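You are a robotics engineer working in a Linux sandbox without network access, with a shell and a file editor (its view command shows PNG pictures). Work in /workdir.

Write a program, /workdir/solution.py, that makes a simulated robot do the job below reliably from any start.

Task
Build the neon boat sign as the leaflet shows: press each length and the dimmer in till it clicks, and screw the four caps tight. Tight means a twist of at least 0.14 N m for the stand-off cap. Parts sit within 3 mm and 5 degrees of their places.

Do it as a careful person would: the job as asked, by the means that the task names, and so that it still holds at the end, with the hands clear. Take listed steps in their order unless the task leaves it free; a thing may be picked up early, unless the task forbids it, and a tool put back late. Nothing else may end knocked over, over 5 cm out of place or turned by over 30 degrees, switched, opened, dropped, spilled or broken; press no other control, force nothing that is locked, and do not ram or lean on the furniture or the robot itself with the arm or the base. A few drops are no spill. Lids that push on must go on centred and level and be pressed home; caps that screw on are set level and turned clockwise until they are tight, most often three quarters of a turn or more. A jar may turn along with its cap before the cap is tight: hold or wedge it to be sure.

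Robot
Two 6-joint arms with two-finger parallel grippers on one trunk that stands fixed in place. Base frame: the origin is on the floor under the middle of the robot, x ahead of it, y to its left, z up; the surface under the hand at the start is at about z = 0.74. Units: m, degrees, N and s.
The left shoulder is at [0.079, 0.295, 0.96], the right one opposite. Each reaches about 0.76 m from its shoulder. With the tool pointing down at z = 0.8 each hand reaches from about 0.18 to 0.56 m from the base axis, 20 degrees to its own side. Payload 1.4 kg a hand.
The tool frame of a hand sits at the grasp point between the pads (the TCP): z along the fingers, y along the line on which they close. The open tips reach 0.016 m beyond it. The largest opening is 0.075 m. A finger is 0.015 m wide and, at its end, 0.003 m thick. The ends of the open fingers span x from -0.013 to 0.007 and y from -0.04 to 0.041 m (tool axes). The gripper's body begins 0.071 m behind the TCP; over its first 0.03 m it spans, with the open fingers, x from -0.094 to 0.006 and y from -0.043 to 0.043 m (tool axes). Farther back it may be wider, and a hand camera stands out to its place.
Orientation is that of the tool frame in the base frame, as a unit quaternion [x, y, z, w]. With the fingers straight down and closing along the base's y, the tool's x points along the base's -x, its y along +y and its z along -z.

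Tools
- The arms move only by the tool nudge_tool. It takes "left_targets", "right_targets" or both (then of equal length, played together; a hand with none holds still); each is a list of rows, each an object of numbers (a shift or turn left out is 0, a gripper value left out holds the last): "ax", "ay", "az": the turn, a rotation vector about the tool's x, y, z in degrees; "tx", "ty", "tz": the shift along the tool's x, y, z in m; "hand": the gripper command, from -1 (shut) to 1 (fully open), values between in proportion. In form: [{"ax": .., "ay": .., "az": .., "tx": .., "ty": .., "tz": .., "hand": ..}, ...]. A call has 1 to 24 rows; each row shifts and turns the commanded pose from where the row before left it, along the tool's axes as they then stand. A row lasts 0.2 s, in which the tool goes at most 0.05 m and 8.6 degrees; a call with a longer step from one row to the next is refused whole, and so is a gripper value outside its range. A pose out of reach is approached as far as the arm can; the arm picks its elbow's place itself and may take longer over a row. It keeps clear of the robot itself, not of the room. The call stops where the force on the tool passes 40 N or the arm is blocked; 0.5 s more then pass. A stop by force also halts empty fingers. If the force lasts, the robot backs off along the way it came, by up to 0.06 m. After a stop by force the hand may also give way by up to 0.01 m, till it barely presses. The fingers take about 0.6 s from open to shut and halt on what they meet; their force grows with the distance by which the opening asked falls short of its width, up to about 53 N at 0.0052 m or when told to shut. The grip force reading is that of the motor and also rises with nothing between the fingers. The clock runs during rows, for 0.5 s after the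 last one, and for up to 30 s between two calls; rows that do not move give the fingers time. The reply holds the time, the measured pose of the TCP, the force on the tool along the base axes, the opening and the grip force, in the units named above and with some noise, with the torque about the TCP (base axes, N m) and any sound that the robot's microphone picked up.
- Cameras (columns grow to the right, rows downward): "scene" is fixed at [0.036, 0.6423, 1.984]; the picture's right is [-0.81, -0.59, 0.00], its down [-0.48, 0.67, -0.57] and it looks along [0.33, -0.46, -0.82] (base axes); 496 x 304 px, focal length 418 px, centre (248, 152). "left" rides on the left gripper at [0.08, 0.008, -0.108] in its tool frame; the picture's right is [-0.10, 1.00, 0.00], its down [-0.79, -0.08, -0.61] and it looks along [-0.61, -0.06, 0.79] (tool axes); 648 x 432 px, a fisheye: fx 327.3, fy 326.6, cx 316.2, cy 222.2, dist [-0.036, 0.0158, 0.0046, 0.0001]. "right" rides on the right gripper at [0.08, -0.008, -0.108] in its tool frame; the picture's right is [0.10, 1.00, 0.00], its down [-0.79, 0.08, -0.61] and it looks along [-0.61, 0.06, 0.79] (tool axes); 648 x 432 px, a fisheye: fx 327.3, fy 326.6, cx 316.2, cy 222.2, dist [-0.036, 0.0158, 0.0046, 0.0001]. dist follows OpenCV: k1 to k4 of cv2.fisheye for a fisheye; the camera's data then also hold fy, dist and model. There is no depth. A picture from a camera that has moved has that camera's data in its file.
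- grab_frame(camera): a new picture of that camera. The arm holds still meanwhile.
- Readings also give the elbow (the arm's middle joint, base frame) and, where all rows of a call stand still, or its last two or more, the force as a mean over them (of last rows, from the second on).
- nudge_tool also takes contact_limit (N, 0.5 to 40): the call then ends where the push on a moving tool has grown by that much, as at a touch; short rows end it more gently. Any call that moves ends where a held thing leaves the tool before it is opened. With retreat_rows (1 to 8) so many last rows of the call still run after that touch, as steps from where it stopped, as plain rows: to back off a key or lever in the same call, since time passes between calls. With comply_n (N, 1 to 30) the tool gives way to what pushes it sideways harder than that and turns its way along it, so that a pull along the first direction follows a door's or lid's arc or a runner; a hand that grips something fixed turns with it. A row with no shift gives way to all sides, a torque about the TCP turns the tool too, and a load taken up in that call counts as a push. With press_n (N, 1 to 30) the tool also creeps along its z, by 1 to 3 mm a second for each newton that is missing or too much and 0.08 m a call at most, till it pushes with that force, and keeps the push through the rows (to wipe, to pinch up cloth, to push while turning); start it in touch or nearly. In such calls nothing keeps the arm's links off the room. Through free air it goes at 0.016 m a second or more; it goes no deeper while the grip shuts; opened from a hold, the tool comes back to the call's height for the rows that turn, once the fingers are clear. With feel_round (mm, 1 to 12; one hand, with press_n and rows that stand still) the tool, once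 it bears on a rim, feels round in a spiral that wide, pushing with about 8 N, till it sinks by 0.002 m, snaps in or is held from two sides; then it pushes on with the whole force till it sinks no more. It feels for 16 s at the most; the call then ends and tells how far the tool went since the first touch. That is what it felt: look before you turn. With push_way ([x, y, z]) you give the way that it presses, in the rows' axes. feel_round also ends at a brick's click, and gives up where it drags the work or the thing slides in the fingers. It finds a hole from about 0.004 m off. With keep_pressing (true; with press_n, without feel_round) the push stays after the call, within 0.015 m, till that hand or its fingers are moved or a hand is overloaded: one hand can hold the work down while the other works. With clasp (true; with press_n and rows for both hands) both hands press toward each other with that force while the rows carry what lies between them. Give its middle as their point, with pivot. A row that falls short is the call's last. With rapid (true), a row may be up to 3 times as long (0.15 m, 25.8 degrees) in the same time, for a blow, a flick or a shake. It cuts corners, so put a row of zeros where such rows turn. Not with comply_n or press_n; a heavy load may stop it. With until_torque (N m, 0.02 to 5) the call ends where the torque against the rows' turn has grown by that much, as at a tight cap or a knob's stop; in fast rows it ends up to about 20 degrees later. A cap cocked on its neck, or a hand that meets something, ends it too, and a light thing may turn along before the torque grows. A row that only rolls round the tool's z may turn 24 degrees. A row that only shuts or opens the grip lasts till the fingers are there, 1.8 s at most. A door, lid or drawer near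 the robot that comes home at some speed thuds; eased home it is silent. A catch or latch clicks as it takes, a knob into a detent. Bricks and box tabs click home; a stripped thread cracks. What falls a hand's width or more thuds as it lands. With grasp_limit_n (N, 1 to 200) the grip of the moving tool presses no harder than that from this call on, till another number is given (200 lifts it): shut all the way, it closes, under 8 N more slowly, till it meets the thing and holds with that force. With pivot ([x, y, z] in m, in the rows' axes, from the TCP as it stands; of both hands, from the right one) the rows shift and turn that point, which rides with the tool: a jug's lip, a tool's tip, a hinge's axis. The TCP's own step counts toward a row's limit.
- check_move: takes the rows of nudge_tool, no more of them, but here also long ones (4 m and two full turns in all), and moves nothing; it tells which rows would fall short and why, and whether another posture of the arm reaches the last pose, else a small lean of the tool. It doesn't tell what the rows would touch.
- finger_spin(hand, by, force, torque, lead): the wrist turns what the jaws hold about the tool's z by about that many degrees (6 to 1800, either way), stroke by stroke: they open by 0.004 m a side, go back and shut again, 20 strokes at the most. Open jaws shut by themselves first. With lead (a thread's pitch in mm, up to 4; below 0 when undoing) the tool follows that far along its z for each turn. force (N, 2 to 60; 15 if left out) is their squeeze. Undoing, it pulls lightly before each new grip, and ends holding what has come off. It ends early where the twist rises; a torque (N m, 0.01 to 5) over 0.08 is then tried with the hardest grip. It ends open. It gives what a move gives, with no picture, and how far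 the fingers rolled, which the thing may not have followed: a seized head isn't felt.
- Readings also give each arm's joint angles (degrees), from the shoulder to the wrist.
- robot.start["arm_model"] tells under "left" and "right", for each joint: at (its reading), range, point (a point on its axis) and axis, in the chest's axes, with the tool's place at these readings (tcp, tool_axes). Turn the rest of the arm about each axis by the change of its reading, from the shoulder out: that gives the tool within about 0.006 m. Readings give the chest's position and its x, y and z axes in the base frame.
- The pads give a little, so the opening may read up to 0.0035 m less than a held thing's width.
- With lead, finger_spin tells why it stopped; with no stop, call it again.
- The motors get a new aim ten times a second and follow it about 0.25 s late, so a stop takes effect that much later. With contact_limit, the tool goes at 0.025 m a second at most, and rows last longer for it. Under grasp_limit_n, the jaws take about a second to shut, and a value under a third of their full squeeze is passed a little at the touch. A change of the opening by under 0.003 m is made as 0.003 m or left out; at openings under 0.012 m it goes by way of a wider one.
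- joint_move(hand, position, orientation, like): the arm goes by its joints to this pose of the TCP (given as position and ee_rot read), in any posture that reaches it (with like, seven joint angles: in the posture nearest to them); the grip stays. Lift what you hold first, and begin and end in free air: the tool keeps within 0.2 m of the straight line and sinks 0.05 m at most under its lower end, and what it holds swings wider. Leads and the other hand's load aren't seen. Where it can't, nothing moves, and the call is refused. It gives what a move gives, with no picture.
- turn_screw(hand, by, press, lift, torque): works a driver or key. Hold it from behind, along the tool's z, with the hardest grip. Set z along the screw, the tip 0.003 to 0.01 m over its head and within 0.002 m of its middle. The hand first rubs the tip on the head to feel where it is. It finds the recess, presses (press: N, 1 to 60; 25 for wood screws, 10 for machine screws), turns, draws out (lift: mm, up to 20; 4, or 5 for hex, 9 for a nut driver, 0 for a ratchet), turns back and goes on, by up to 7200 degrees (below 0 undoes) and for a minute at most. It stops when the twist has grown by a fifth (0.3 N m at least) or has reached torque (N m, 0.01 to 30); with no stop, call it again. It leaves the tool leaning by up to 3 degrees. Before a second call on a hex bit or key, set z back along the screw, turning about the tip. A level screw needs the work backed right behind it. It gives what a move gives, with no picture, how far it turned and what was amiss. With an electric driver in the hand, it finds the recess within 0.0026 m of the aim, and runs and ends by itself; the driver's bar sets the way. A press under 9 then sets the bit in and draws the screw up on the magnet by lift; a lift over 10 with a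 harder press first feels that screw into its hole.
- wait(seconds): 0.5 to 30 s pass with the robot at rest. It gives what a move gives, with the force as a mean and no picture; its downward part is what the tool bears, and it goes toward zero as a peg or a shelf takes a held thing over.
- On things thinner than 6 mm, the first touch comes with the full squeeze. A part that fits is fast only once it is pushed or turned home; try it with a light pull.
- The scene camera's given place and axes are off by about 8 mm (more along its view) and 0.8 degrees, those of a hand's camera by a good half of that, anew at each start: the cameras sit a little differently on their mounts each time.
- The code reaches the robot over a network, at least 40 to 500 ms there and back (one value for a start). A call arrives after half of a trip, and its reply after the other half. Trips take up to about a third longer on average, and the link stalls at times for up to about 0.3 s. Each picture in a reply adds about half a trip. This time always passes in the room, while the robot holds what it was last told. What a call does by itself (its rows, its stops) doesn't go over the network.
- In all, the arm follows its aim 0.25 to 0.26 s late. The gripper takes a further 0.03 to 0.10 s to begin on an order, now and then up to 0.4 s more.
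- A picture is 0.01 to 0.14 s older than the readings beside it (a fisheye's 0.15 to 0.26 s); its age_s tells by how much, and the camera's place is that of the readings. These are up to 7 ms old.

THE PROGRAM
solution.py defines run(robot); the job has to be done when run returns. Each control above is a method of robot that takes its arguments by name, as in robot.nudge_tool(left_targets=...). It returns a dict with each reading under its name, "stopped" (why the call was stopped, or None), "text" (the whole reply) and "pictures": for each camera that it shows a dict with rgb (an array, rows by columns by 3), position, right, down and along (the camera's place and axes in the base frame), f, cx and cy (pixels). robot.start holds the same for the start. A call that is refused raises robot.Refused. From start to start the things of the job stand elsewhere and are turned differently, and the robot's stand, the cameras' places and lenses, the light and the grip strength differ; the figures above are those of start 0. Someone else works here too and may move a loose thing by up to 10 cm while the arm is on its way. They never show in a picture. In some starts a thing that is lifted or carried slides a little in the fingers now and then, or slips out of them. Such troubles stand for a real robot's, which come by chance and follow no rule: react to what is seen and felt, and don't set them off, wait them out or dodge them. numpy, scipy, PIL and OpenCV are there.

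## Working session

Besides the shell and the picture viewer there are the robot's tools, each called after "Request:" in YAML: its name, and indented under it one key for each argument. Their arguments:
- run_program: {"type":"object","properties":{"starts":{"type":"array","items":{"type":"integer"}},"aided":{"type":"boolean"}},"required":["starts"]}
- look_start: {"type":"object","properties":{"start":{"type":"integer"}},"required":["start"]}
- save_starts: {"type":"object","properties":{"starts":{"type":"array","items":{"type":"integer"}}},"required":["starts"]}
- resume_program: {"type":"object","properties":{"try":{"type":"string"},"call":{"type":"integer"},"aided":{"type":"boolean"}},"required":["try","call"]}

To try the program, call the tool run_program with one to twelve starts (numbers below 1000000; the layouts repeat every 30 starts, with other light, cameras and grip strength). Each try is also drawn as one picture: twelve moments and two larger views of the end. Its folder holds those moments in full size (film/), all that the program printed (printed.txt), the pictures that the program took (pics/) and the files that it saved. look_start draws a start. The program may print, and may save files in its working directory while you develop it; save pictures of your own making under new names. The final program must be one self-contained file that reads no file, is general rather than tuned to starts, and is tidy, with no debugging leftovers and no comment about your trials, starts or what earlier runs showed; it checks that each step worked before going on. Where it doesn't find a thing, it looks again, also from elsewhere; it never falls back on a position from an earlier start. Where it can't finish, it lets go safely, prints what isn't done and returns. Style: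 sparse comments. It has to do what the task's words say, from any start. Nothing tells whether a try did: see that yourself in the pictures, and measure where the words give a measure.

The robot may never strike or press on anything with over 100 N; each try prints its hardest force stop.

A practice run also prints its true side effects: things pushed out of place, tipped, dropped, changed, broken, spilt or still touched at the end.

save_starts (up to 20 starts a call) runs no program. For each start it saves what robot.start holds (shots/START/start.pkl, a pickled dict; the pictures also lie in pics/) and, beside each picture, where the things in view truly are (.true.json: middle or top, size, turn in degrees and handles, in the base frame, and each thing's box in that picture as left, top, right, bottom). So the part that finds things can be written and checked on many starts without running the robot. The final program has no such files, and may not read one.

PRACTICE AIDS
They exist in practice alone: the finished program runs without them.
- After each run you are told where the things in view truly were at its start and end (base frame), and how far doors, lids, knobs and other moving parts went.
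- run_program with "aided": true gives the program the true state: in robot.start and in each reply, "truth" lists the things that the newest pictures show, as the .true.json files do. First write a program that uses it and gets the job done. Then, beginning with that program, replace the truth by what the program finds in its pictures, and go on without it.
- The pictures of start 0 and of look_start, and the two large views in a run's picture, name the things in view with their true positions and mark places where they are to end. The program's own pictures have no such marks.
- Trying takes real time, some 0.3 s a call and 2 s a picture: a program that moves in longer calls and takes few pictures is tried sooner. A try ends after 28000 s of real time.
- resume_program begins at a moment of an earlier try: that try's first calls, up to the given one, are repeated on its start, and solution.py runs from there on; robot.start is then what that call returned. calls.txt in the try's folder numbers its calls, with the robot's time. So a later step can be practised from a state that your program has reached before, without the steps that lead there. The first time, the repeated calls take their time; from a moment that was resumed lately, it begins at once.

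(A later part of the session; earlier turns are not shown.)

View /workdir/tmp/s1.png

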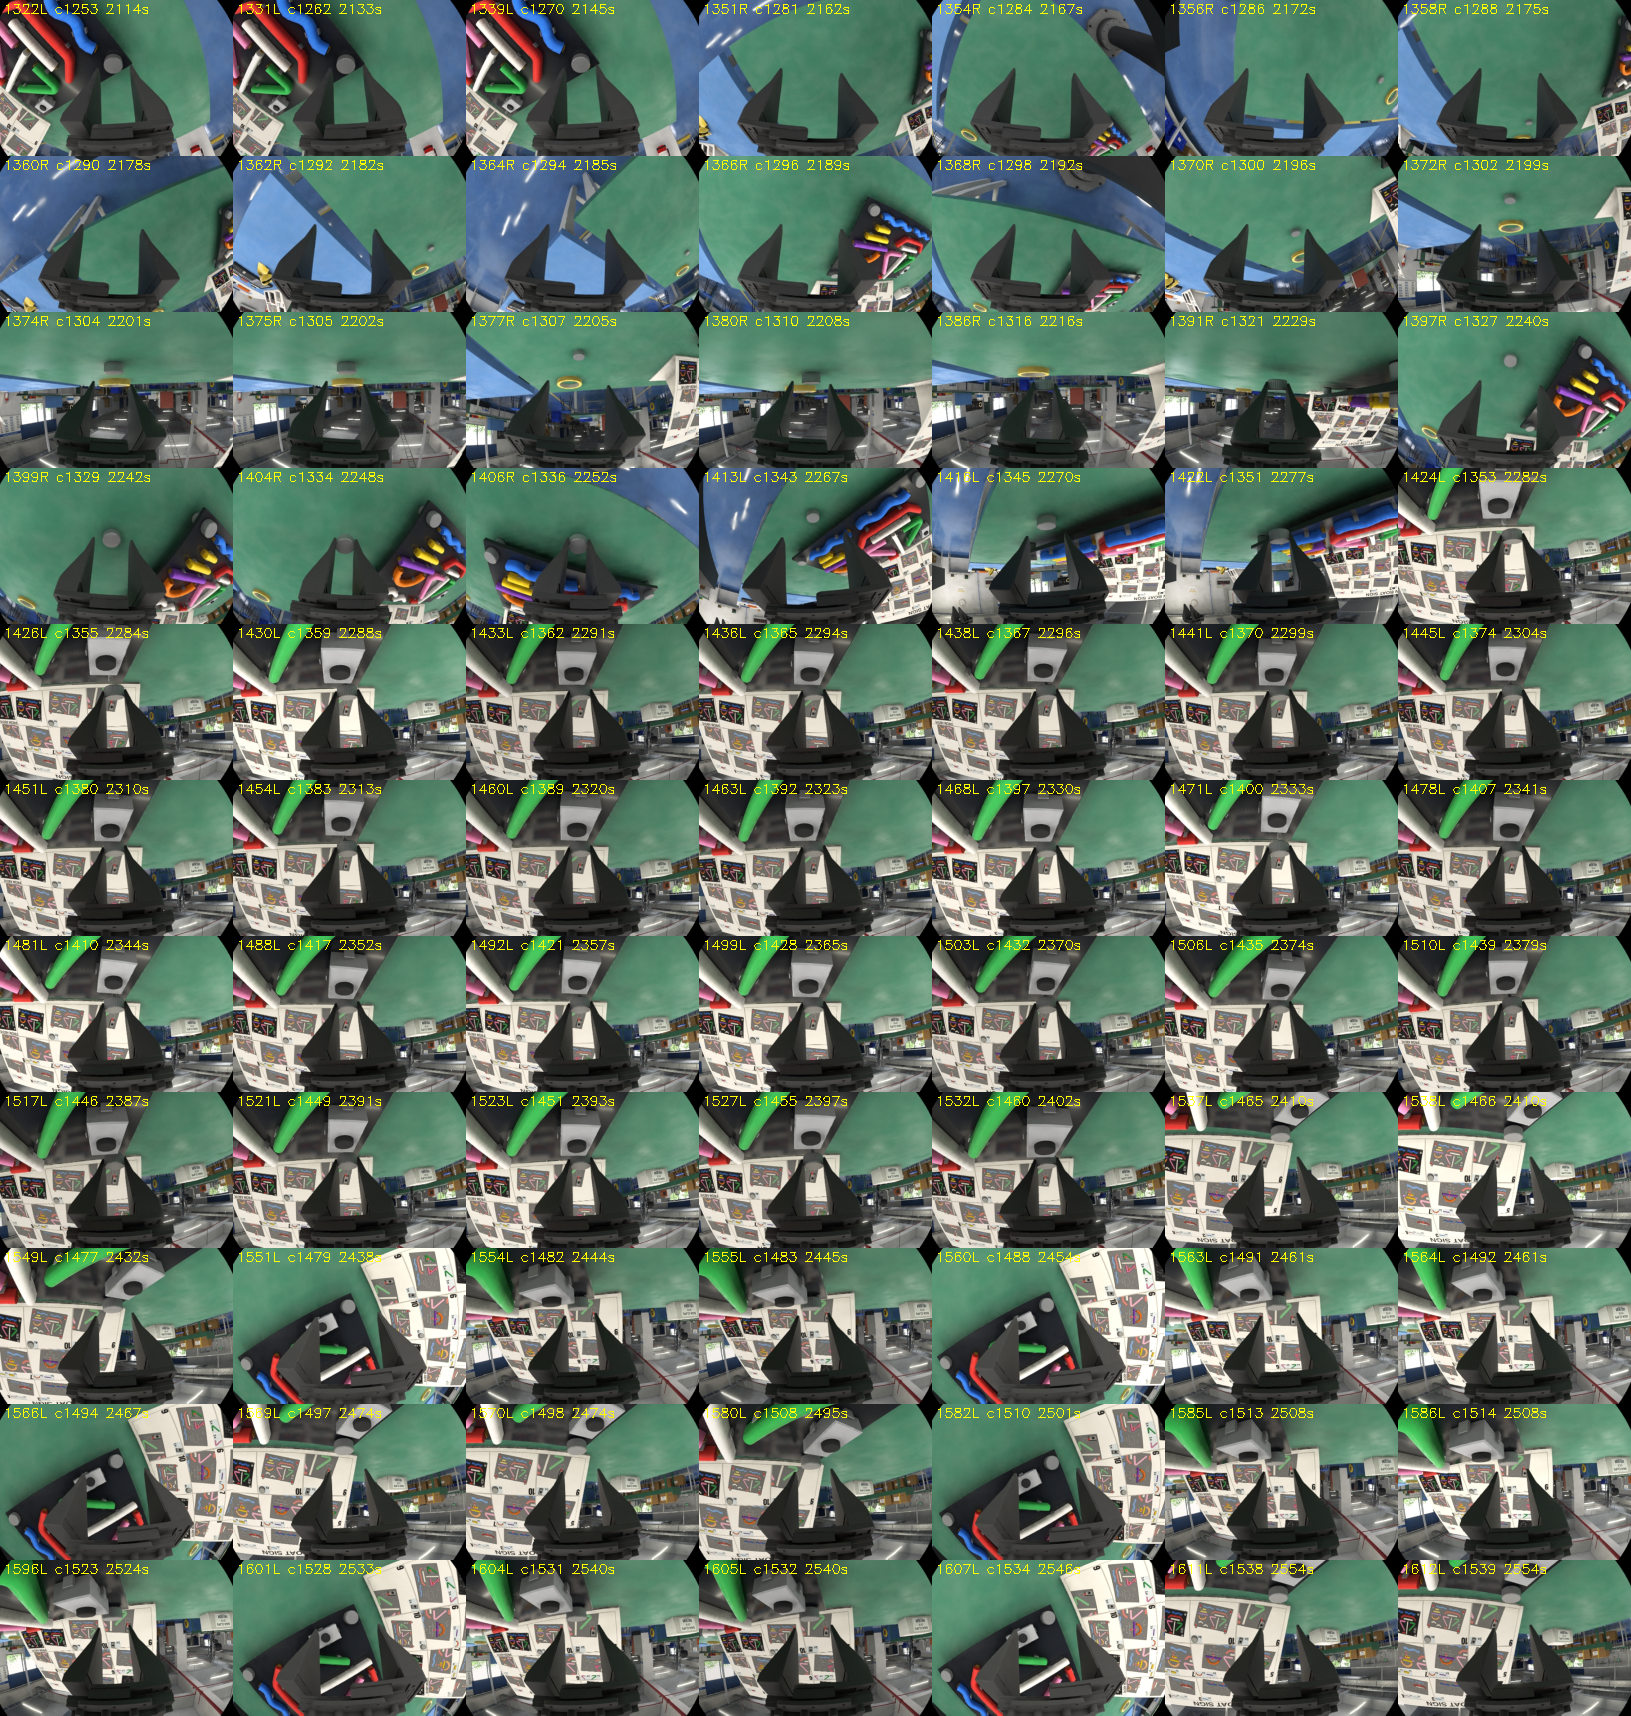

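```bash
cd /workdir; python3 tmp/sheet.py runs/035_start101 tmp/s1.png 2560 3000 1 7 .36
```

```text
452 49
```

View /workdir/tmp/s1.png

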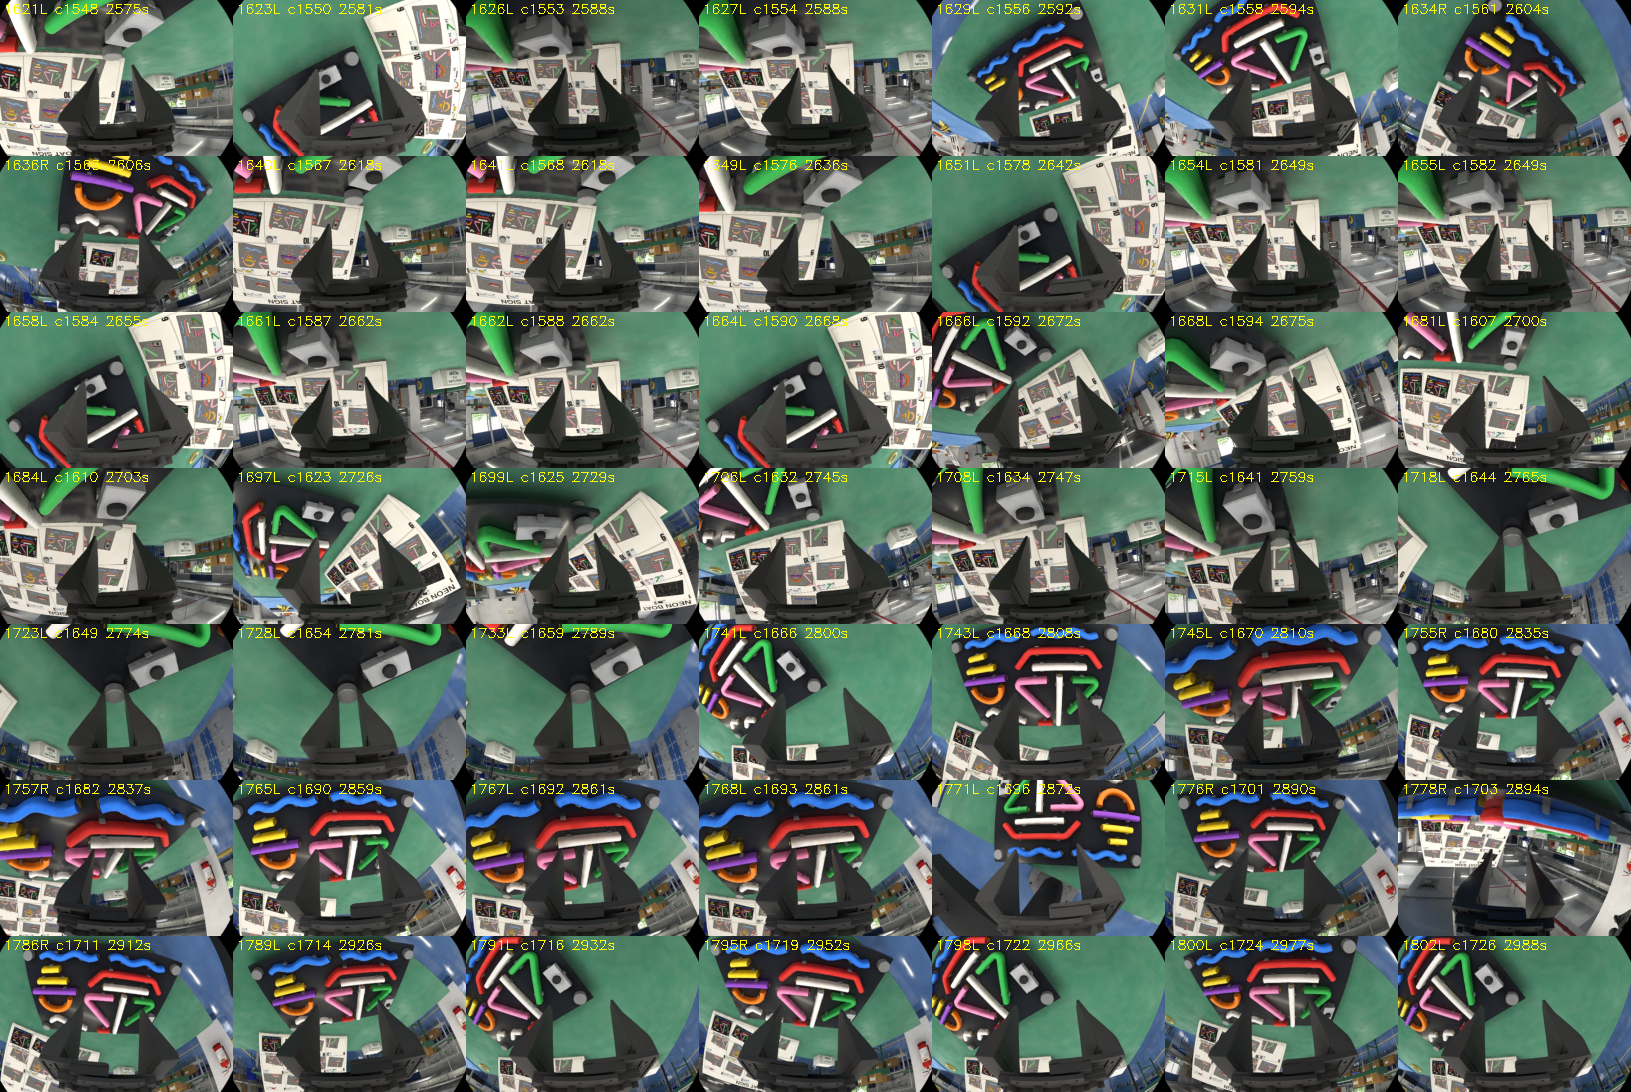

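```bash
cd /workdir; grep -v '#dbg$' src/30_vision.py
```

```text
# ---------------------------------------------------------------- pictures

TABLE_RGB = np.array([76.0, 130.0, 102.0])
COLOURS = {  # hue from, to; saturation from, to; least brightness
    'table': (136, 168, 0.27, 0.54, 35), 'red': (-14, 15, 0.48, 1, 65), 'orange': (16, 41, 0.55, 1, 115),
    'yellow': (43, 72, 0.42, 1, 100), 'green': (105, 141, 0.54, 1, 65), 'blue': (196, 225, 0.58, 1, 85),
    'purple': (255, 298, 0.35, 1, 75), 'pink': (310, 348, 0.22, 0.75, 100), 'white': (0, 360, 0, 0.22, 135),
    'grey': (0, 360, 0, 0.2, 72), 'floor': (195, 235, 0.25, 0.7, 45)}


def sample(image, at):
    at = np.asarray(at, np.float32)
    if not at.size:
        return np.zeros(at.shape[:2] + image.shape[2:], np.float32)
    return cv2.remap(image, at[..., 0], at[..., 1], cv2.INTER_LINEAR)


def disc(radius):
    return cv2.getStructuringElement(cv2.MORPH_ELLIPSE, (2 * radius + 1,) * 2)


def table_gain(rgb, otherwise):
    """Channel gains that give the green table top its usual colour."""
    pixels = rgb[:340:3, ::3].reshape(-1, 3).astype(float)
    r, g, b = pixels.T
    green = (g > 1.35 * r) & (g < 2.2 * r) & (g > 1.1 * b) & (g < 1.55 * b) & (g > 60)
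    return TABLE_RGB / np.median(pixels[green], 0) if green.sum() > 600 else otherwise


def membership(hue, saturation, value, colour, shade):
    if colour == 'steel':  # it takes on the light and the colours around it
        return ((0.35 - saturation) / 0.15).clip(0, 1) * np.minimum((value - 35) / 70, (235 - value) / 45).clip(0, 1)
    if colour == 'lit':  # the lighter, the more, which sets a top off from the sides
        return (saturation < 0.2) * ((value - 60) / 120).clip(0, 1)
    low, high, pale, strong, dim = COLOURS[colour]
    tinted = ((hue - low) % 360 <= high - low) & (saturation >= pale) & (saturation <= strong)
    return tinted * np.maximum(value >= dim, shade * (value >= 0.56 * dim))


class Picture:
    def __init__(self, shot, gain, mount, opening):
        self.focal, self.centre = np.array([shot['f'], shot['fy']]), np.array([shot['cx'], shot['cy']])
        self.raw, self.gain, self.dist, self.opening = shot['rgb'], np.float32(gain), shot['dist'], opening
        self.camera, self.tool, self.masks = None, None, {}
        self.set_mount(mount)

    def rgb(self):
        return cv2.GaussianBlur(np.float32(self.raw), (0, 0), 0.7) * self.gain

    def hsv(self):
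        return cv2.cvtColor(self.rgb, cv2.COLOR_RGB2HSV)

    def shrink(self):
        """Frees the memory of all that can be computed again."""
        self.masks.clear()
        for name in ('rgb', 'hsv'):
            vars(self).pop(name, None)

    def set_mount(self, mount):
        self.mount = mount
        clear = np.zeros(self.raw.shape[:2], np.uint8)
        cv2.circle(clear, tuple(int(c) for c in self.centre), int(1.07 * self.focal[0]), 1, -1)
        slides = grid((0.008, -0.05), np.linspace(-0.062, 0.062, 5), (-0.052, -0.09))
        solids = [slides] + [finger(FINGER_RINGS[i:i + 2].reshape(-1, 3), side, self.opening)
                             for side in (1, -1) for i in range(3)]
        for solid in solids:
            cv2.fillConvexPoly(clear, cv2.convexHull(self.project(apply(inv(mount), solid)).astype(np.int32)), 0)
        self.clear = cv2.erode(clear, disc(4), borderValue=0).astype(np.float32)

    def place(self, tool):
        self.tool, self.camera = tool, tool @ self.mount

    def project(self, points):
        off = np.maximum(norm(points[..., :2]), 1e-9)
        angle = np.minimum(np.arctan2(off, points[..., 2]), 1.5)
        bent = angle * np.polyval([*self.dist[::-1], 1], angle ** 2)
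        return points[..., :2] * (bent / off)[..., None] * self.focal + self.centre

    def mask(self, colour, shade=0.0):
        """One where the picture has this colour, and the given value where it has it in shade."""
        if (colour, shade) not in self.masks:
            self.masks[colour, shade] = np.float32(membership(*np.moveaxis(self.hsv, -1, 0), colour, shade))
        return self.masks[colour, shade]

    def pixels(self, frame, points):
        return self.project(apply(inv(self.camera) @ frame, points))


def plane_points(half, step, z=0.0):
    x, y = (np.arange(-h, h + step / 2, step) for h in half)
    return np.stack(np.broadcast_arrays(x, y[:, None], z), -1)


# ---------------------------------------------------------------- fitting models to edges

def profiles(picture, to_camera, points, across, reach):
    """Pixel rows across the given points, in half-pixel steps, and a pixel's size at each."""
    at, across = apply(to_camera, points), across @ to_camera[:3, :3].T
    size = norm(at) / picture.focal[0]
    steps = np.arange(-2 * reach, 2 * reach + 1) / 2
    return picture.project(at[:, None] + (across * size[:, None])[:, None] * steps[:, None]), size, steps


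def summit(strength, choice, steps):
    rows, best = np.arange(len(choice)), choice.argmax(1).clip(2, len(steps) - 3)
    a, b, c = (strength[rows, best + d] for d in (-2, 0, 2))
    return steps[best] + np.clip(0.5 * (a - c) / np.minimum(a - 2 * b + c, -1e-6), -0.75, 0.75), choice[rows, best]


def measure_edges(picture, to_camera, points, across, reach, inside, clear):
    """Finds, across each point, where a mask ends. Gives offsets (px), pixel sizes, found and visible."""
    at, size, steps = profiles(picture, to_camera, points, across, reach + 3)
    rgb, member, free = sample(picture.rgb, at), sample(inside, at), sample(clear, at)
    strength, steps = norm(rgb[:, 6:-2] - rgb[:, 2:-6]), steps[4:-4]
    gate = (member[:, :-8] - member[:, 8:]).clip(0) * free[:, :-8] * free[:, 8:]
    offset, score = summit(strength, np.minimum(strength, 30 + strength / 4) * gate * (1 - 0.3 * (steps / reach) ** 2), steps)
    return offset, size, score > 10, free[:, len(steps) // 2:len(steps) // 2 + 9].min(1) > 0.5


def measure_lines(picture, to_camera, points, across, reach, widths, clear):
    """The same for thin light lines of the given apparent widths."""
    at, size, steps = profiles(picture, to_camera, points, across, reach + 14)
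    grey, free = sample(picture.rgb, at).min(-1), sample(clear, at)
    half = np.clip(np.rint(widths / size), 2, 11).astype(int)[:, None]
    rows, columns = np.arange(len(points))[:, None], np.arange(24, len(steps) - 24)
    left, right = grey[rows, columns - 2 * half], grey[rows, columns + 2 * half]
    strength = sum(grey[rows, columns + k * (half // 2)] for k in (-1, 0, 1)) / 3 - (left + right) / 2
    gate = (abs(left - right) < 0.5 * strength) * free[rows, columns - 2 * half] * free[rows, columns + 2 * half]
    offset, score = summit(strength, np.minimum(strength, 20 + strength / 4) * gate, steps[columns])
    visible = (free[:, len(steps) // 2] > 0.5) & (widths / size > 1.2)
    return offset, size, (score > 11) & visible, visible


def variances(spreads):
    return np.diag(np.r_[spreads[:3], np.radians(spreads[3:])] ** 2)


class Fit:
    """Refines a pose on measured edges. The guess is trusted as far as the spreads (m, degrees, or a covariance) about
    the pivot say. Glare may move all edges outward alike, by about the swell (px)."""

    def __init__(self, measure, guess, spreads, reaches, pivot=(0, 0, 0), start=None, swell=0.001):
        prior = np.eye(7) / swell ** 2
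        prior[:6, :6] = np.linalg.inv(spreads if np.ndim(spreads) == 2 else variances(spreads))
        about = pose(None, pivot)
        self.pose = guess if start is None else start
        for reach in reaches:
            points, across, offset, size, found, visible, trust = (np.concatenate(c) for c in zip(*measure(self.pose, reach)))
            jac = (np.c_[across, np.cross(points - pivot, across), size] / size[:, None])[found]
            away, step = np.r_[untwist(inv(guess @ about) @ self.pose @ about), 0], np.zeros(7)
            for scale in (reach, reach / 2, reach / 4, reach / 4):
                weight = trust[found] / (1 + ((offset[found] - jac @ step) / scale) ** 2) ** 2
                information = jac.T @ (jac * weight[:, None])
                step = np.linalg.solve(information + prior, jac.T @ (weight * offset[found]) - prior @ away)
            self.pose = self.pose @ about @ twist(step[:6]) @ inv(about)
        miss = np.full(len(offset), 9.0)
        miss[found] = abs(offset[found] - jac @ step)
        self.count, self.visible = int((miss < 1.2).sum()), int((visible | found).sum())
        self.share = self.count / max(self.visible, 1)
        self.misfit = np.mean(np.minimum(miss[visible | found], 2) ** 2) if self.visible else 4.0
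        self.information, self.covariance = information[:6, :6], np.linalg.inv(information + prior)[:6, :6]
        self.surprise = (away + step) @ prior @ (away + step)


def outline_in(picture, frame, shape):
    eye = apply(inv(frame), picture.camera[:3, 3])
    if shape.name in TOPS and not is_raised(frame):  # its sides take on the table's colour, so only its top stands out
        rim, along = TOPS[shape.name]
        return rim, unit(np.cross(along, eye - rim)), np.select([rim[:, 0] < -0.0245, rim[:, 0] > 0.0245], [1, 2])
    return shape.outline(eye)


def shape_edges(picture, frame, shape, reach, clear=None):
    to_camera = inv(picture.camera) @ frame
    points, across, _ = outline_in(picture, frame, shape)
    clear = picture.clear if clear is None else clear
    colour, shade = (shape.colour, 0.45) if is_raised(frame) else ('lit' if shape.name == 'dimmer' else shape.colour, 0.7)
    found = measure_edges(picture, to_camera, points, across, reach, picture.mask(colour, shade), clear)
    return points, across, *found, np.ones(len(points))


def fit_shape(pictures, shape, guess, spreads, reaches, pivot=(0, 0, 0), start=None):
    return Fit(lambda frame, reach: [shape_edges(p, frame, shape, reach) for p in pictures],
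               guess, spreads, reaches, pivot, start, 0.5)


def fit_mount(hand, pictures):
    """Finds the camera's true place on the hand from the outline of the fingers."""
    def outline(picture):
        points, across = [], []
        for corners, side in zip(FINGER_CORNERS, (SIDE[hand], -SIDE[hand])):
            c = finger(corners, side, picture.opening)
            for a, b, count, ends in ((0, 1, 2, 0.3), (1, 2, 7, 0.1), (2, 3, 10, 0.12), (5, 4, 14, 0.08)):
                at = c[a] + np.linspace(ends, 1 - ends, count)[:, None] * (c[b] - c[a])
                points.append(at)
                across.append(side * unit(np.cross(c[b] - c[a], at - eye)))
        return np.concatenate(points), np.concatenate(across)

    def backdrop(picture):
        return picture.mask('table') + picture.mask('floor') * (picture.hsv[..., 2] > 80)

    def measure(to_camera, reach):
        for p, (points, across) in zip(pictures, outlines):
            found = measure_edges(p, to_camera, points, across, reach, 1 - backdrop(p), np.ones_like(p.clear))
            yield points, across, *found, np.ones(len(points))

    eye, nominal = MOUNT[hand][:3, 3], inv(MOUNT[hand])
    outlines = [outline(p) for p in pictures]
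    sideways = np.arange(-10.5, 11, 1.5)
    shifts, score = grid(sideways, sideways, np.arange(-24, 25, 3)) @ nominal[:3, :3] * MM, 0
    for p, (points, across) in zip(pictures, outlines):
        outer, inner = (sample(backdrop(p), p.project(apply(nominal, points + side * across + shifts[:, None])))
                        for side in (MM, -MM))
        score = score + (outer - inner).sum(1)
    fit = Fit(measure, nominal, (0.006,) * 3 + (0.35,) * 3, (6, 4, 3, 3), eye,
              nominal @ pose(None, shifts[score.argmax()]))
    return inv(fit.pose) if fit.count > 80 else None


# ---------------------------------------------------------------- seeing the board

def printed_lines(places):
    lines = [apply(p.seat, p.shape.line[1:-1]) * (1, 1, 0) for p in places if p.state == 'empty' and p.shape.width < 0.013]
    lines = [resample(line, 0.005) for line in lines] or [np.zeros((2, 3))]
    return np.concatenate(lines), np.concatenate([tangents(line) for line in lines])


def board_rim():
    t = np.linspace(-0.95, 0.95, 30)
    sides = [(np.c_[t, t * 0 + s], (0, s, 0)) for s in (1, -1)] + [(np.c_[t * 0 + s, t], (s, 0, 0)) for s in (1, -1)]
    points = np.concatenate([at * (BOARD_HALF - 0.0005) for at, _ in sides])
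    return np.c_[points, np.zeros(len(points))], np.repeat([out for _, out in sides], len(t), 0).astype(float)


def covered(picture, solids):
    """The picture's clear pixels, less those behind the given (pose, shape) pairs."""
    clear = picture.clear.astype(np.uint8)
    for frame, shape in solids:
        rings = picture.pixels(frame, shape.rings).astype(np.int32)
        for pair in zip(rings, rings[1:]):
            cv2.fillConvexPoly(clear, cv2.convexHull(np.concatenate(pair)), 0)
    return cv2.erode(clear, disc(2)).astype(np.float32)


def fit_board(picture, places, guess, spreads, reaches, held=(), start=None):
    lines, along = printed_lines(places)
    rim, outward = board_rim()
    solids = [(p.seat, p.shape) for p in places if p.state == 'seated' and p.shape.width < 0.013]
    solids += [(p.seat, STUD) for p in places if p.state == 'empty' and p.shape.name == 'cap']
    cores = np.concatenate([apply(seat, shape.core) for seat, shape in solids] + [np.zeros((0, 3))])
    clear = covered(picture, held)
    bare = covered(picture, [*held, *[(guess @ p.seat, p.shape) for p in places if p.state != 'empty']])

    def measure(frame, reach):
        to_camera = inv(picture.camera) @ frame
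        eye = inv(to_camera)[:3, 3]
        across = unit(np.cross(along, lines - eye))
        widths = 0.003 * abs(np.sum(across * np.cross(UP, along), 1))
        yield lines, across, *measure_lines(picture, to_camera, lines, across, reach, widths, bare), np.full(len(lines), 2.0)
        far = np.sum((eye - rim) * outward, 1) < 0
        across = unit(np.cross(np.cross(UP, outward), eye - rim))[far]
        offset, size, found, visible = measure_edges(picture, to_camera, rim[far], across, reach, 1 - picture.mask('table'), bare)
        yield rim[far], across, offset, size, found, visible & (eye[2] > 0.3 * norm(eye - rim[far])), np.full(far.sum(), 0.4)
        for seat, shape in solids:
            points, across, offset, size, found, visible, trust = shape_edges(picture, frame @ seat, shape, reach, clear)
            points, across = apply(seat, points), across @ seat[:3, :3].T
            free, mirrored = in_view(eye, points + 0.0015 * across, cores), across[:, 2] < -0.5
            yield points, across, offset, size, found & free, visible & free & ~mirrored, trust * (1.0 if shape is STUD else 0.4)

    return Fit(measure, guess, spreads, reaches, apply(inv(guess), picture.tool[:3, 3]), start)


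def best_match(image, anchors, patterns, weights):
    """Lays each pattern of weighted points (in cells) at each anchor; gives the best score and anchor of each."""
    flat = np.array([1, image.shape[1]])
    anchors, patterns = np.rint(anchors).astype(int), np.rint(patterns).astype(int)
    scores = np.array([image.take((anchors @ flat)[:, None] + p, mode='clip') @ np.float32(weights) for p in patterns @ flat])
    return scores.max(1), anchors[scores.argmax(1)]


def spun(points, yaws):
    return apply(pose(turn(2, np.asarray(yaws, float))), points)[..., :2]


def align_board(picture, places, guess):
    """Slides, turns and scales the pattern of lines and parts till it lies on the picture."""
    step, half = 0.002, np.array([0.28, 0.24])
    at = picture.pixels(guess, plane_points(half, step))
    light = cv2.morphologyEx(sample(picture.hsv[..., 2], at), cv2.MORPH_TOPHAT, disc(5))
    image = cv2.GaussianBlur(np.minimum(light, 30) * sample(picture.clear, at), (0, 0), 1.3)
    points = np.concatenate([apply(p.seat, p.shape.line[::2]) for p in places])
    scales, yaws = grid(np.arange(0.88, 1.13, 0.04), np.arange(-6, 7, 2)).T
    scores, cells = best_match(image, half / step + grid(*[np.arange(-24, 25, 2)] * 2),
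                               spun(points, yaws) * scales[:, None, None] / step, np.ones(len(points)))
    best, eye = scores.argmax(), apply(inv(guess), picture.camera[:3, 3])
    return guess @ pose(turn(2, yaws[best]), eye + (np.r_[cells[best] * step - half, 0] - eye) / scales[best])


def find_board_near(picture, places, guesses):
    fits = [fit_board(picture, places, align_board(picture, places, g), (0.03,) * 3 + (5,) * 3, (10, 8, 6, 4, 3, 3))
            for g in guesses]
    best = max(fits, key=lambda f: f.count)
    return best if best.count > 90 and best.share > 0.6 else None


def search_board(picture, places):
    """Looks for the board anywhere on the table; gives its fit or None."""
    step, half, middle = 0.012, np.array([0.48, 0.66]), flat_pose(0.45, 0, BOARD_Z, 0)
    at = picture.pixels(middle, plane_points(half, step))
    dark = ((picture.hsv[..., 2] < 85) & (picture.mask('table') + picture.mask('floor') == 0)).astype(np.float32)
    image = sample(cv2.blur((dark - picture.mask('table')) * picture.clear, (7, 7)), at)
    points, yaws = plane_points((0.21, 0.165), 0.03).reshape(-1, 3), np.arange(0, 180, 5)
    outside = (abs(points[:, :2]) - BOARD_HALF).max(1)
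    scores, cells = best_match(image, grid(np.arange(20, 61), np.arange(20, 91)), spun(points, yaws) / step,
                               -np.sign(outside.round(3)))
    crosswise = abs((yaws - yaws[scores.argmax()]) % 180 - 90) < 45
    for best in (scores.argmax(), np.where(crosswise, scores, -np.inf).argmax()):
        fit = find_board_near(picture, places, [middle @ flat_pose(*cells[best] * step - half, 0, yaws[best] + about)
                                                for about in (0, 180)])
        if fit:
            return fit
    return None


# ---------------------------------------------------------------- seeing the parts

TABLE = flat_pose(0.5, 0, TABLE_Z, 0)
TABLE_HALF, CELL = (0.42, 0.84), 0.003
STRAY_Z = BOARD_Z + 0.007
WIDE = (16, 10, 6, 4, 3)


class Thing:
    """A loose part: from how far away it was seen, the places that it does not fit, and how often it has been moved."""

    def __init__(self, shape, frame, distance=0.6):
        self.shape, self.pose, self.distance = shape, settled(frame), distance
        self.foot_known, self.misfits, self.carries = False, [], 0


def is_raised(frame):
    return frame[2, 3] > TABLE_Z + 0.012


def settled(frame):
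    return frame if is_raised(frame) else flat_pose(*frame[:2, 3], TABLE_Z, yaw_of(frame))


@functools.cache
def pattern(shape):
    """Points on a part (weight 1) and around it (negative), from the middle of its line, for a number of yaws."""
    points = plane_points((shape.radius + 0.012,) * 2, 0.002).reshape(-1, 3)
    away = norm(points[:, None] - shape.line).min(1) - shape.width / 2
    if shape.width > 0.025:
        away = np.maximum(away, abs(points[:, 0]) - shape.line[-1, 0])
    inside, around = points[away < -0.001][::5], points[abs(away - 0.009) < 0.002][::5]
    anchor = shape.line[len(shape.line) // 2]
    yaws = np.arange(0, 1 if len(shape.line) == 1 else 360 // len(shape.turns), 7.5)
    return (yaws, spun(anchor[None], yaws)[:, 0], spun(np.r_[inside, around] - anchor, yaws) / CELL,
            np.r_[np.ones(len(inside)), np.full(len(around), -0.5)])


def fit_resting(picture, shape, guess, reaches=(8, 5, 3, 3)):
    """Fits a loose part in each way that it may rest: on its foot, a straight one on either side, a cap on its top or rim."""
    def fit(shape, yaw=0):
        return shape, fit_shape([picture], shape, guess @ pose(turn(2, yaw)), spreads, reaches)

    upright, height = shape.upright, 0.001 + 0.007 * norm(guess[:3, 3] - picture.camera[:3, 3])
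    spreads = (0.02, 0.02, 0.006, 8, 8, 20) if is_raised(guess) else (0.02, 0.02, height, 0.3, 0.3, 20)
    ways = [fit(upright)]
    if upright.on_side:
        ways += [fit(upright.on_side, yaw) for yaw in (0, 180)]
    if upright.name == 'cap' and shows_hole(picture, ways[0][1].pose):
        ways[0] = upright.upturned, ways[0][1]
    if shape.name == 'standing cap':
        ways.append(likeliest([fit(shape, yaw) for yaw in range(-90, 90, 30)]))
    return ways


def shows_hole(picture, frame):
    """Whether a cap has its dark hole on top."""
    rim = TOPS['cap'][0]
    inner, outer = (np.median(sample(picture.hsv[..., 2], picture.pixels(frame, rim[None] * (r, r, 1)))) for r in (0.1, 0.6))
    return inner < 0.7 * outer


def likeliest(ways, expected=None):
    return min(ways, key=lambda way: way[1].misfit * (0.55 if way[0] is expected else 1))


def shows_crease(picture, shape, frame):
    """Whether a length on its side has the sharp edge of its foot where this pose puts it."""
    to_camera, edge = inv(picture.camera) @ frame, shape.line[1:-1] + (0, 0.0075, 0.012)
    across = unit(np.cross(inv(to_camera)[:3, 3] - edge, (1, 0, 0)))
    light = np.median(sample(picture.rgb.sum(-1), profiles(picture, to_camera, edge, across, 3)[0]), 0)
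    return (light[:-6] / light[6:]).max() > 1.25


def top_view(picture, height):
    """Where the cells of the table top lie in the picture, and which of them it shows well."""
    points = apply(shifted(TABLE, height * UP), plane_points(TABLE_HALF, CELL))
    at = picture.pixels(np.eye(4), points)
    rays = picture.camera[:3, 3] - points
    distance = norm(rays)
    return at, sample(picture.clear, at) * (distance < 0.6) * (rays[..., 2] > 0.4 * distance)


def tint(shape):
    return 'grey' if shape.colour in ('white', 'steel') else shape.colour


def find_parts(picture, shapes, skip, level=TABLE_Z):
    """The parts that the picture shows whole at this level, outside the cells to be skipped."""
    at, clear = top_view(picture, level - TABLE_Z + 0.008)
    things = []
    for colour in sorted({tint(s) for s in shapes}):
        kinds = [s for s in shapes if tint(s) == colour]
        member = sample(picture.mask(colour), at) * clear * ~skip
        table = sample(picture.mask('table') if level == TABLE_Z else 1 - picture.mask(colour), at) * clear
        image = np.float32(member - table)
        blobs = cv2.morphologyEx(np.uint8(member > 0.5), cv2.MORPH_OPEN, np.ones((2, 2), np.uint8))
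        count, labels, boxes, _ = cv2.connectedComponentsWithStats(blobs)
        for label in range(1, count):
            x, y, w, h, area = boxes[label]
            if area > 1500 or table[max(y - 3, 0):y + h + 3, max(x - 3, 0):x + w + 3].sum() < 2 * (w + h):
                continue
            blob = cv2.dilate(np.uint8(labels[y:y + h, x:x + w] == label), disc(1))
            cells = np.argwhere(blob)[:, ::-1] + (x, y)
            for _ in range(3):
                thing = (image[cells[:, 1], cells[:, 0]] > 0.5).sum() > 20 and match_blob(picture, kinds, image, cells, level)
                if not thing:
                    break
                things.append(thing)
                line = apply(inv(TABLE) @ thing.pose, thing.shape.line)[:, :2]
                cells = cells[norm(cells[:, None] * CELL - TABLE_HALF - line).min(1) > thing.shape.width / 2 + 0.012]
    return things


def match_blob(picture, kinds, image, cells, level):
    """Explains a blob, or a piece of it, by the kind of part that fits best."""
    matches = []
    for shape in kinds:
        yaws, anchors, points, weights = pattern(shape)
        scores, at = best_match(image, cells[::1 + len(cells) // 150], points, weights)
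        best = scores.argmax()
        if scores[best] > 0.55 * abs(weights).sum():
            x, y = TABLE[:2, 3] + at[best] * CELL - TABLE_HALF - anchors[best]
            matches.append((scores[best], shape, flat_pose(x, y, level, yaws[best])))
    for _, shape, guess in sorted(matches, key=lambda m: -m[0])[:2]:
        shape, fit = likeliest(fit_resting(picture, shape, guess))
        if abs(fit.pose[2, 3] - level) < (0.016 if is_raised(guess) else 0.009) and is_whole(picture, shape, fit.pose):
            return Thing(shape, fit.pose, norm(fit.pose[:3, 3] - picture.camera[:3, 3]))
    return None


def is_whole(picture, shape, frame):
    """Whether the part's outline shows all round; on the open table, at both its ends too."""
    _, _, offset, _, found, _, _ = shape_edges(picture, frame, shape, 3)
    good, end = found & (abs(offset) < 1.5), outline_in(picture, frame, shape)[2]
    if is_raised(frame):
        return good.mean() > 0.6
    ends_show = all(good[end == e].sum() >= 0.55 * (end == e).sum() for e in (1, 2))
    return good.mean() > (0.87 if shape.name == 'cap' else 0.7) and ends_show


def coverage(picture, shape, frame):
    """Along a part at this pose: how many points the picture shows, and how many of them in the part's colour."""
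    points = shape.rings[-1] * (0.6, 0.6, 1) if shape.name == 'cap' else shape.line + 0.013 * UP
    at = picture.pixels(frame, points[None])
    clear = sample(picture.clear, at) > 0.9
    return np.array([clear.sum(), (sample(picture.mask(tint(shape)), at)[clear] > 0.5).sum()])
```

```bash
cd /workdir; sed -n '/^class Bench/,/^class Relief/p' src/50_bench.py | grep -v '#dbg$'; grep -n "^class Place" -A 12 src/20_shapes.py; grep -n "def look" -A 14 src/40_arm.py; grep -n "^TRIES\|^HOVER" src/*.py; cat dev/load.py
```

```text
class Bench:
    def __init__(self, calibration):
        self.calibration, self.places, self.things = calibration, make_places(), []
        self.cells = apply(TABLE, plane_points(TABLE_HALF, CELL))
        self.bare, self.open, self.pale = (np.zeros(self.cells.shape[:2], bool) for _ in range(3))

    @property
    def board(self):
        return self.calibration.board

    def off_board(self, points):
        return (abs(apply(inv(self.board), points)[..., :2]) - BOARD_HALF).max(-1)

    def hidden(self, eyes, thing):
        """The share of a part on the table that the board hides from each eye."""
        points = apply(thing.pose, thing.shape.points[::11])
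        rays = eyes[:, None] - points
        crossings = points + rays * ((BOARD_Z - points[:, 2]) / rays[..., 2].clip(0.01))[..., None]
        return (self.off_board(crossings) < 0.005).mean(1) * (not is_raised(thing.pose))

    def past_board(self, picture, thing):
        """The picture, less the board if that may hide some of the part."""
        rest = copy.copy(picture)
        if self.hidden(picture.camera[None, :3, 3], thing).any():
            rim = picture.pixels(self.board, board_rim()[0]).astype(np.int32)
            rest.clear = cv2.fillConvexPoly(picture.clear.copy(), cv2.convexHull(rim), 0)
        return rest

    def is_on_table(self, points):
        cells = np.rint((points[..., :2] - TABLE[:2, 3] + TABLE_HALF) / CELL).astype(int)
        table = (self.bare | self.near_things(0.015)) & (self.off_board(self.cells) > 0)
        return table[cells[..., 1].clip(0, len(table) - 1), cells[..., 0].clip(0, table.shape[1] - 1)].mean() > 0.95

    def near(self, things, radius):
        near = np.zeros(self.bare.shape, np.uint8)
        for thing in things:
            line = np.rint((apply(inv(TABLE) @ thing.pose, thing.shape.line)[:, :2] + TABLE_HALF) / CELL).astype(np.int32)
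            cv2.polylines(near, [np.r_[line, line[-1:]]], False, 1, int((2 * radius + thing.shape.width) / CELL))
        return near > 0

    def near_things(self, radius, without=None):
        return self.near([thing for thing in self.things if thing is not without], radius)

    def remove(self, thing):
        self.bare = self.bare | self.near_things(0.008) & ~self.near_things(0.008, thing)
        self.open = self.open | self.near_things(0.02) & ~self.near_things(0.02, thing)
        self.things = [t for t in self.things if t is not thing]

    def without(self, thing):
        bench = copy.copy(self)
        bench.remove(thing)
        return bench

    def forget(self, thing):
        self.bare &= ~self.near([thing], 0.003)
        self.things.remove(thing)

    def note(self, picture, stray=None):
        """Takes in what a picture shows of the table and of the parts on it, and of a stray part on the board."""
        at, clear = top_view(picture, 0)
        bare, floor, pale = (sample(picture.mask(colour), at) * clear > 0.9 for colour in ('table', 'floor', 'grey'))
        self.bare, self.open, self.pale = self.bare | bare, self.open | bare | floor, self.pale | pale
        for thing in [t for t in self.things if is_gone(picture, t)]:
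            self.remove(thing)
        kinds = list({p.shape: 0 for p in self.places}) + ([stray.on_rim] if stray and stray.on_rim else [])
        found = find_parts(picture, kinds, self.off_board(self.cells) < 0.003)
        if stray and not any(t.shape.upright is stray and self.off_board(t.pose[:3, 3]) < 0.04 for t in found):
            found += self.strays(picture, stray)
        for new in found:
            same = [t for t in self.things if apart(t, new) < 0.011]
            if all(new.distance < t.distance + 0.03 for t in same):
                new.misfits, new.carries = [place for t in same for place in t.misfits], sum(t.carries for t in same)
                self.things = [t for t in self.things if t not in same] + [new]

    def strays(self, picture, shape):
        """Parts of a kind that lie about on the board. One that has fallen into its place is noted as loose there."""
        def share_over(thing, place):
            line = apply(inv(self.board @ place.seat) @ thing.pose, thing.shape.line)
            return np.mean(norm((line[:, None] - place.shape.line)[..., :2]).min(1) < (0.005 if place.state == 'empty' else 0.009))

        filled = [p for p in self.places if p.state != 'empty' and tint(p.shape) == tint(shape)]
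        picture.clear = covered(picture, [(self.board @ p.seat, p.shape) for p in filled])
        found = find_parts(picture, [*filter(None, (shape, shape.on_rim))], self.off_board(self.cells) > 0.03, STRAY_Z)
        found = [t for t in found if self.off_board(t.pose[:3, 3]) < 0.005 and all(share_over(t, p) < 0.5 for p in filled)]
        for thing, place in itertools.product(found, self.places):
            if place.state == 'empty' and place.shape is thing.shape and thing in found and share_over(thing, place) == 1:
                place.state = 'loose'
                found.remove(thing)
        return found

    def clutter(self):
        """Heights for what is neither table nor part: small things are low, large ones may be tall."""
        unknown = np.uint8(~self.open & ~self.near_things(0.02) & (self.off_board(self.cells) > 0.035))
        unknown &= cv2.dilate(np.uint8(self.pale & ~self.open), disc(10))
        large = cv2.dilate(cv2.morphologyEx(unknown, cv2.MORPH_OPEN, disc(8)), disc(8)) & unknown & (self.cells[..., 0] > 0.55)
        return np.float32(TABLE_Z + 0.02 * cv2.morphologyEx(unknown, cv2.MORPH_OPEN, disc(1)) + 0.25 * large)

    def free_spots(self, shape, thing=None):
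        """Poses on the table with room around the part, and a cost for those with little."""
        free = (self.bare | self.near_things(0.006)) & ~self.near_things(0.003, thing) & (self.off_board(self.cells) > 0)
        room = cv2.distanceTransform(cv2.morphologyEx(np.uint8(free), cv2.MORPH_CLOSE, disc(1)), cv2.DIST_L2, 3) * CELL
        cells = np.argwhere(room[::8, ::8] > 0.02)[:, ::-1] * 8
        yaws = [0] if shape.name == 'cap' else np.arange(0, 360, 30)
        at, yaw = np.repeat(cells * CELL - TABLE_HALF, len(yaws), 0), np.tile(yaws, len(cells))
        local = flat_pose(*at.T, 0, yaw)
        line = np.rint((apply(local, shape.line)[..., :2] + TABLE_HALF) / CELL).astype(int)
        least = room[line[..., 1].clip(0, room.shape[0] - 1), line[..., 0].clip(0, room.shape[1] - 1)].min(1) - shape.width / 2
        keep = (least > (0.021 if shape is not shape.upright else 0.016)) & (local[:, 0, 3] + TABLE[0, 3] < 0.68)
        return TABLE @ local[keep], (0.05 - least[keep]).clip(0) ** 2 * 1200


def is_gone(picture, thing):
    at = picture.pixels(thing.pose, thing.shape.line[None] + 0.008 * UP)
    near = norm(thing.pose[:3, 3] - picture.camera[:3, 3]) < max(thing.distance + 0.05, 0.3)
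    return near and (sample(cv2.erode(picture.mask('table'), disc(4)) * picture.clear, at) > 0.9).mean() > 0.4


def apart(a, b):
    return norm(apply(a.pose, a.shape.line)[:, None] - apply(b.pose, b.shape.line)).min()
130:class Place:
131-    """Where a part belongs on the board, and the clips that take it."""
132-
133-    def __init__(self, shape, x, y, clips=(), yaw=0):
134-        self.shape, self.seat = shape, flat_pose(x * MM, y * MM, SEAT_HEIGHT, yaw)
135-        self.clips, self.state = np.reshape(clips, (-1, 2)) * MM, 'empty'
136-        self.turned, self.tries = 0, 0
137-
138-
139-def make_places():
140-    """The leaflet's steps, in their order."""
141-    u, a = np.linspace(-58, 58, 117), np.linspace(0, np.pi, 90)
142-    wave = make_length('wave', 'blue', np.c_[u, 4.9 * np.sin(u * np.pi / 29)], (0, 180))
246:    def look(self):
247-        reply = self.robot.grab_frame(camera=self.hand)
248-        self.hear(reply)
249-        shot = reply['pictures'][self.hand]
250-        self.gain = table_gain(shot['rgb'], self.gain)
251-        picture = Picture(shot, self.gain, self.mount, self.width)
252-        picture.q, picture.hand = self.q, self.hand
253-        picture.place(self.tool)
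254-        return picture
255-
256-
257-class Calibration:
258-    """Finds the arms' errors and the board's place from pictures of the board."""
259-
260-    def __init__(self, arms):
src/60_plan.py:7:HOVER = 0.04
src/90_job.py:3:TRIES = 9  # setbacks allowed for each part
import glob,pickle,time,sys,json
for _f in sorted(glob.glob('/workdir/src/*.py')):
    exec(compile(open(_f).read(),_f,'exec'))
np.set_printoptions(precision=3,suppress=True,linewidth=200)
def draw(picture,frame,shape,im,col=(255,0,255),sc=1):
    pts,_,_=outline_in(picture,frame,shape)
    for u in picture.pixels(frame,pts): cv2.circle(im,tuple(int(round(c*16)) for c in (u+.5)*sc-.5),12,col,-1,cv2.LINE_AA,4)
```

```bash
cd /workdir; python3 tmp/sheet.py runs/035_start101 tmp/s1.png 560 905 1 7 .36
```

```text
452 32
```

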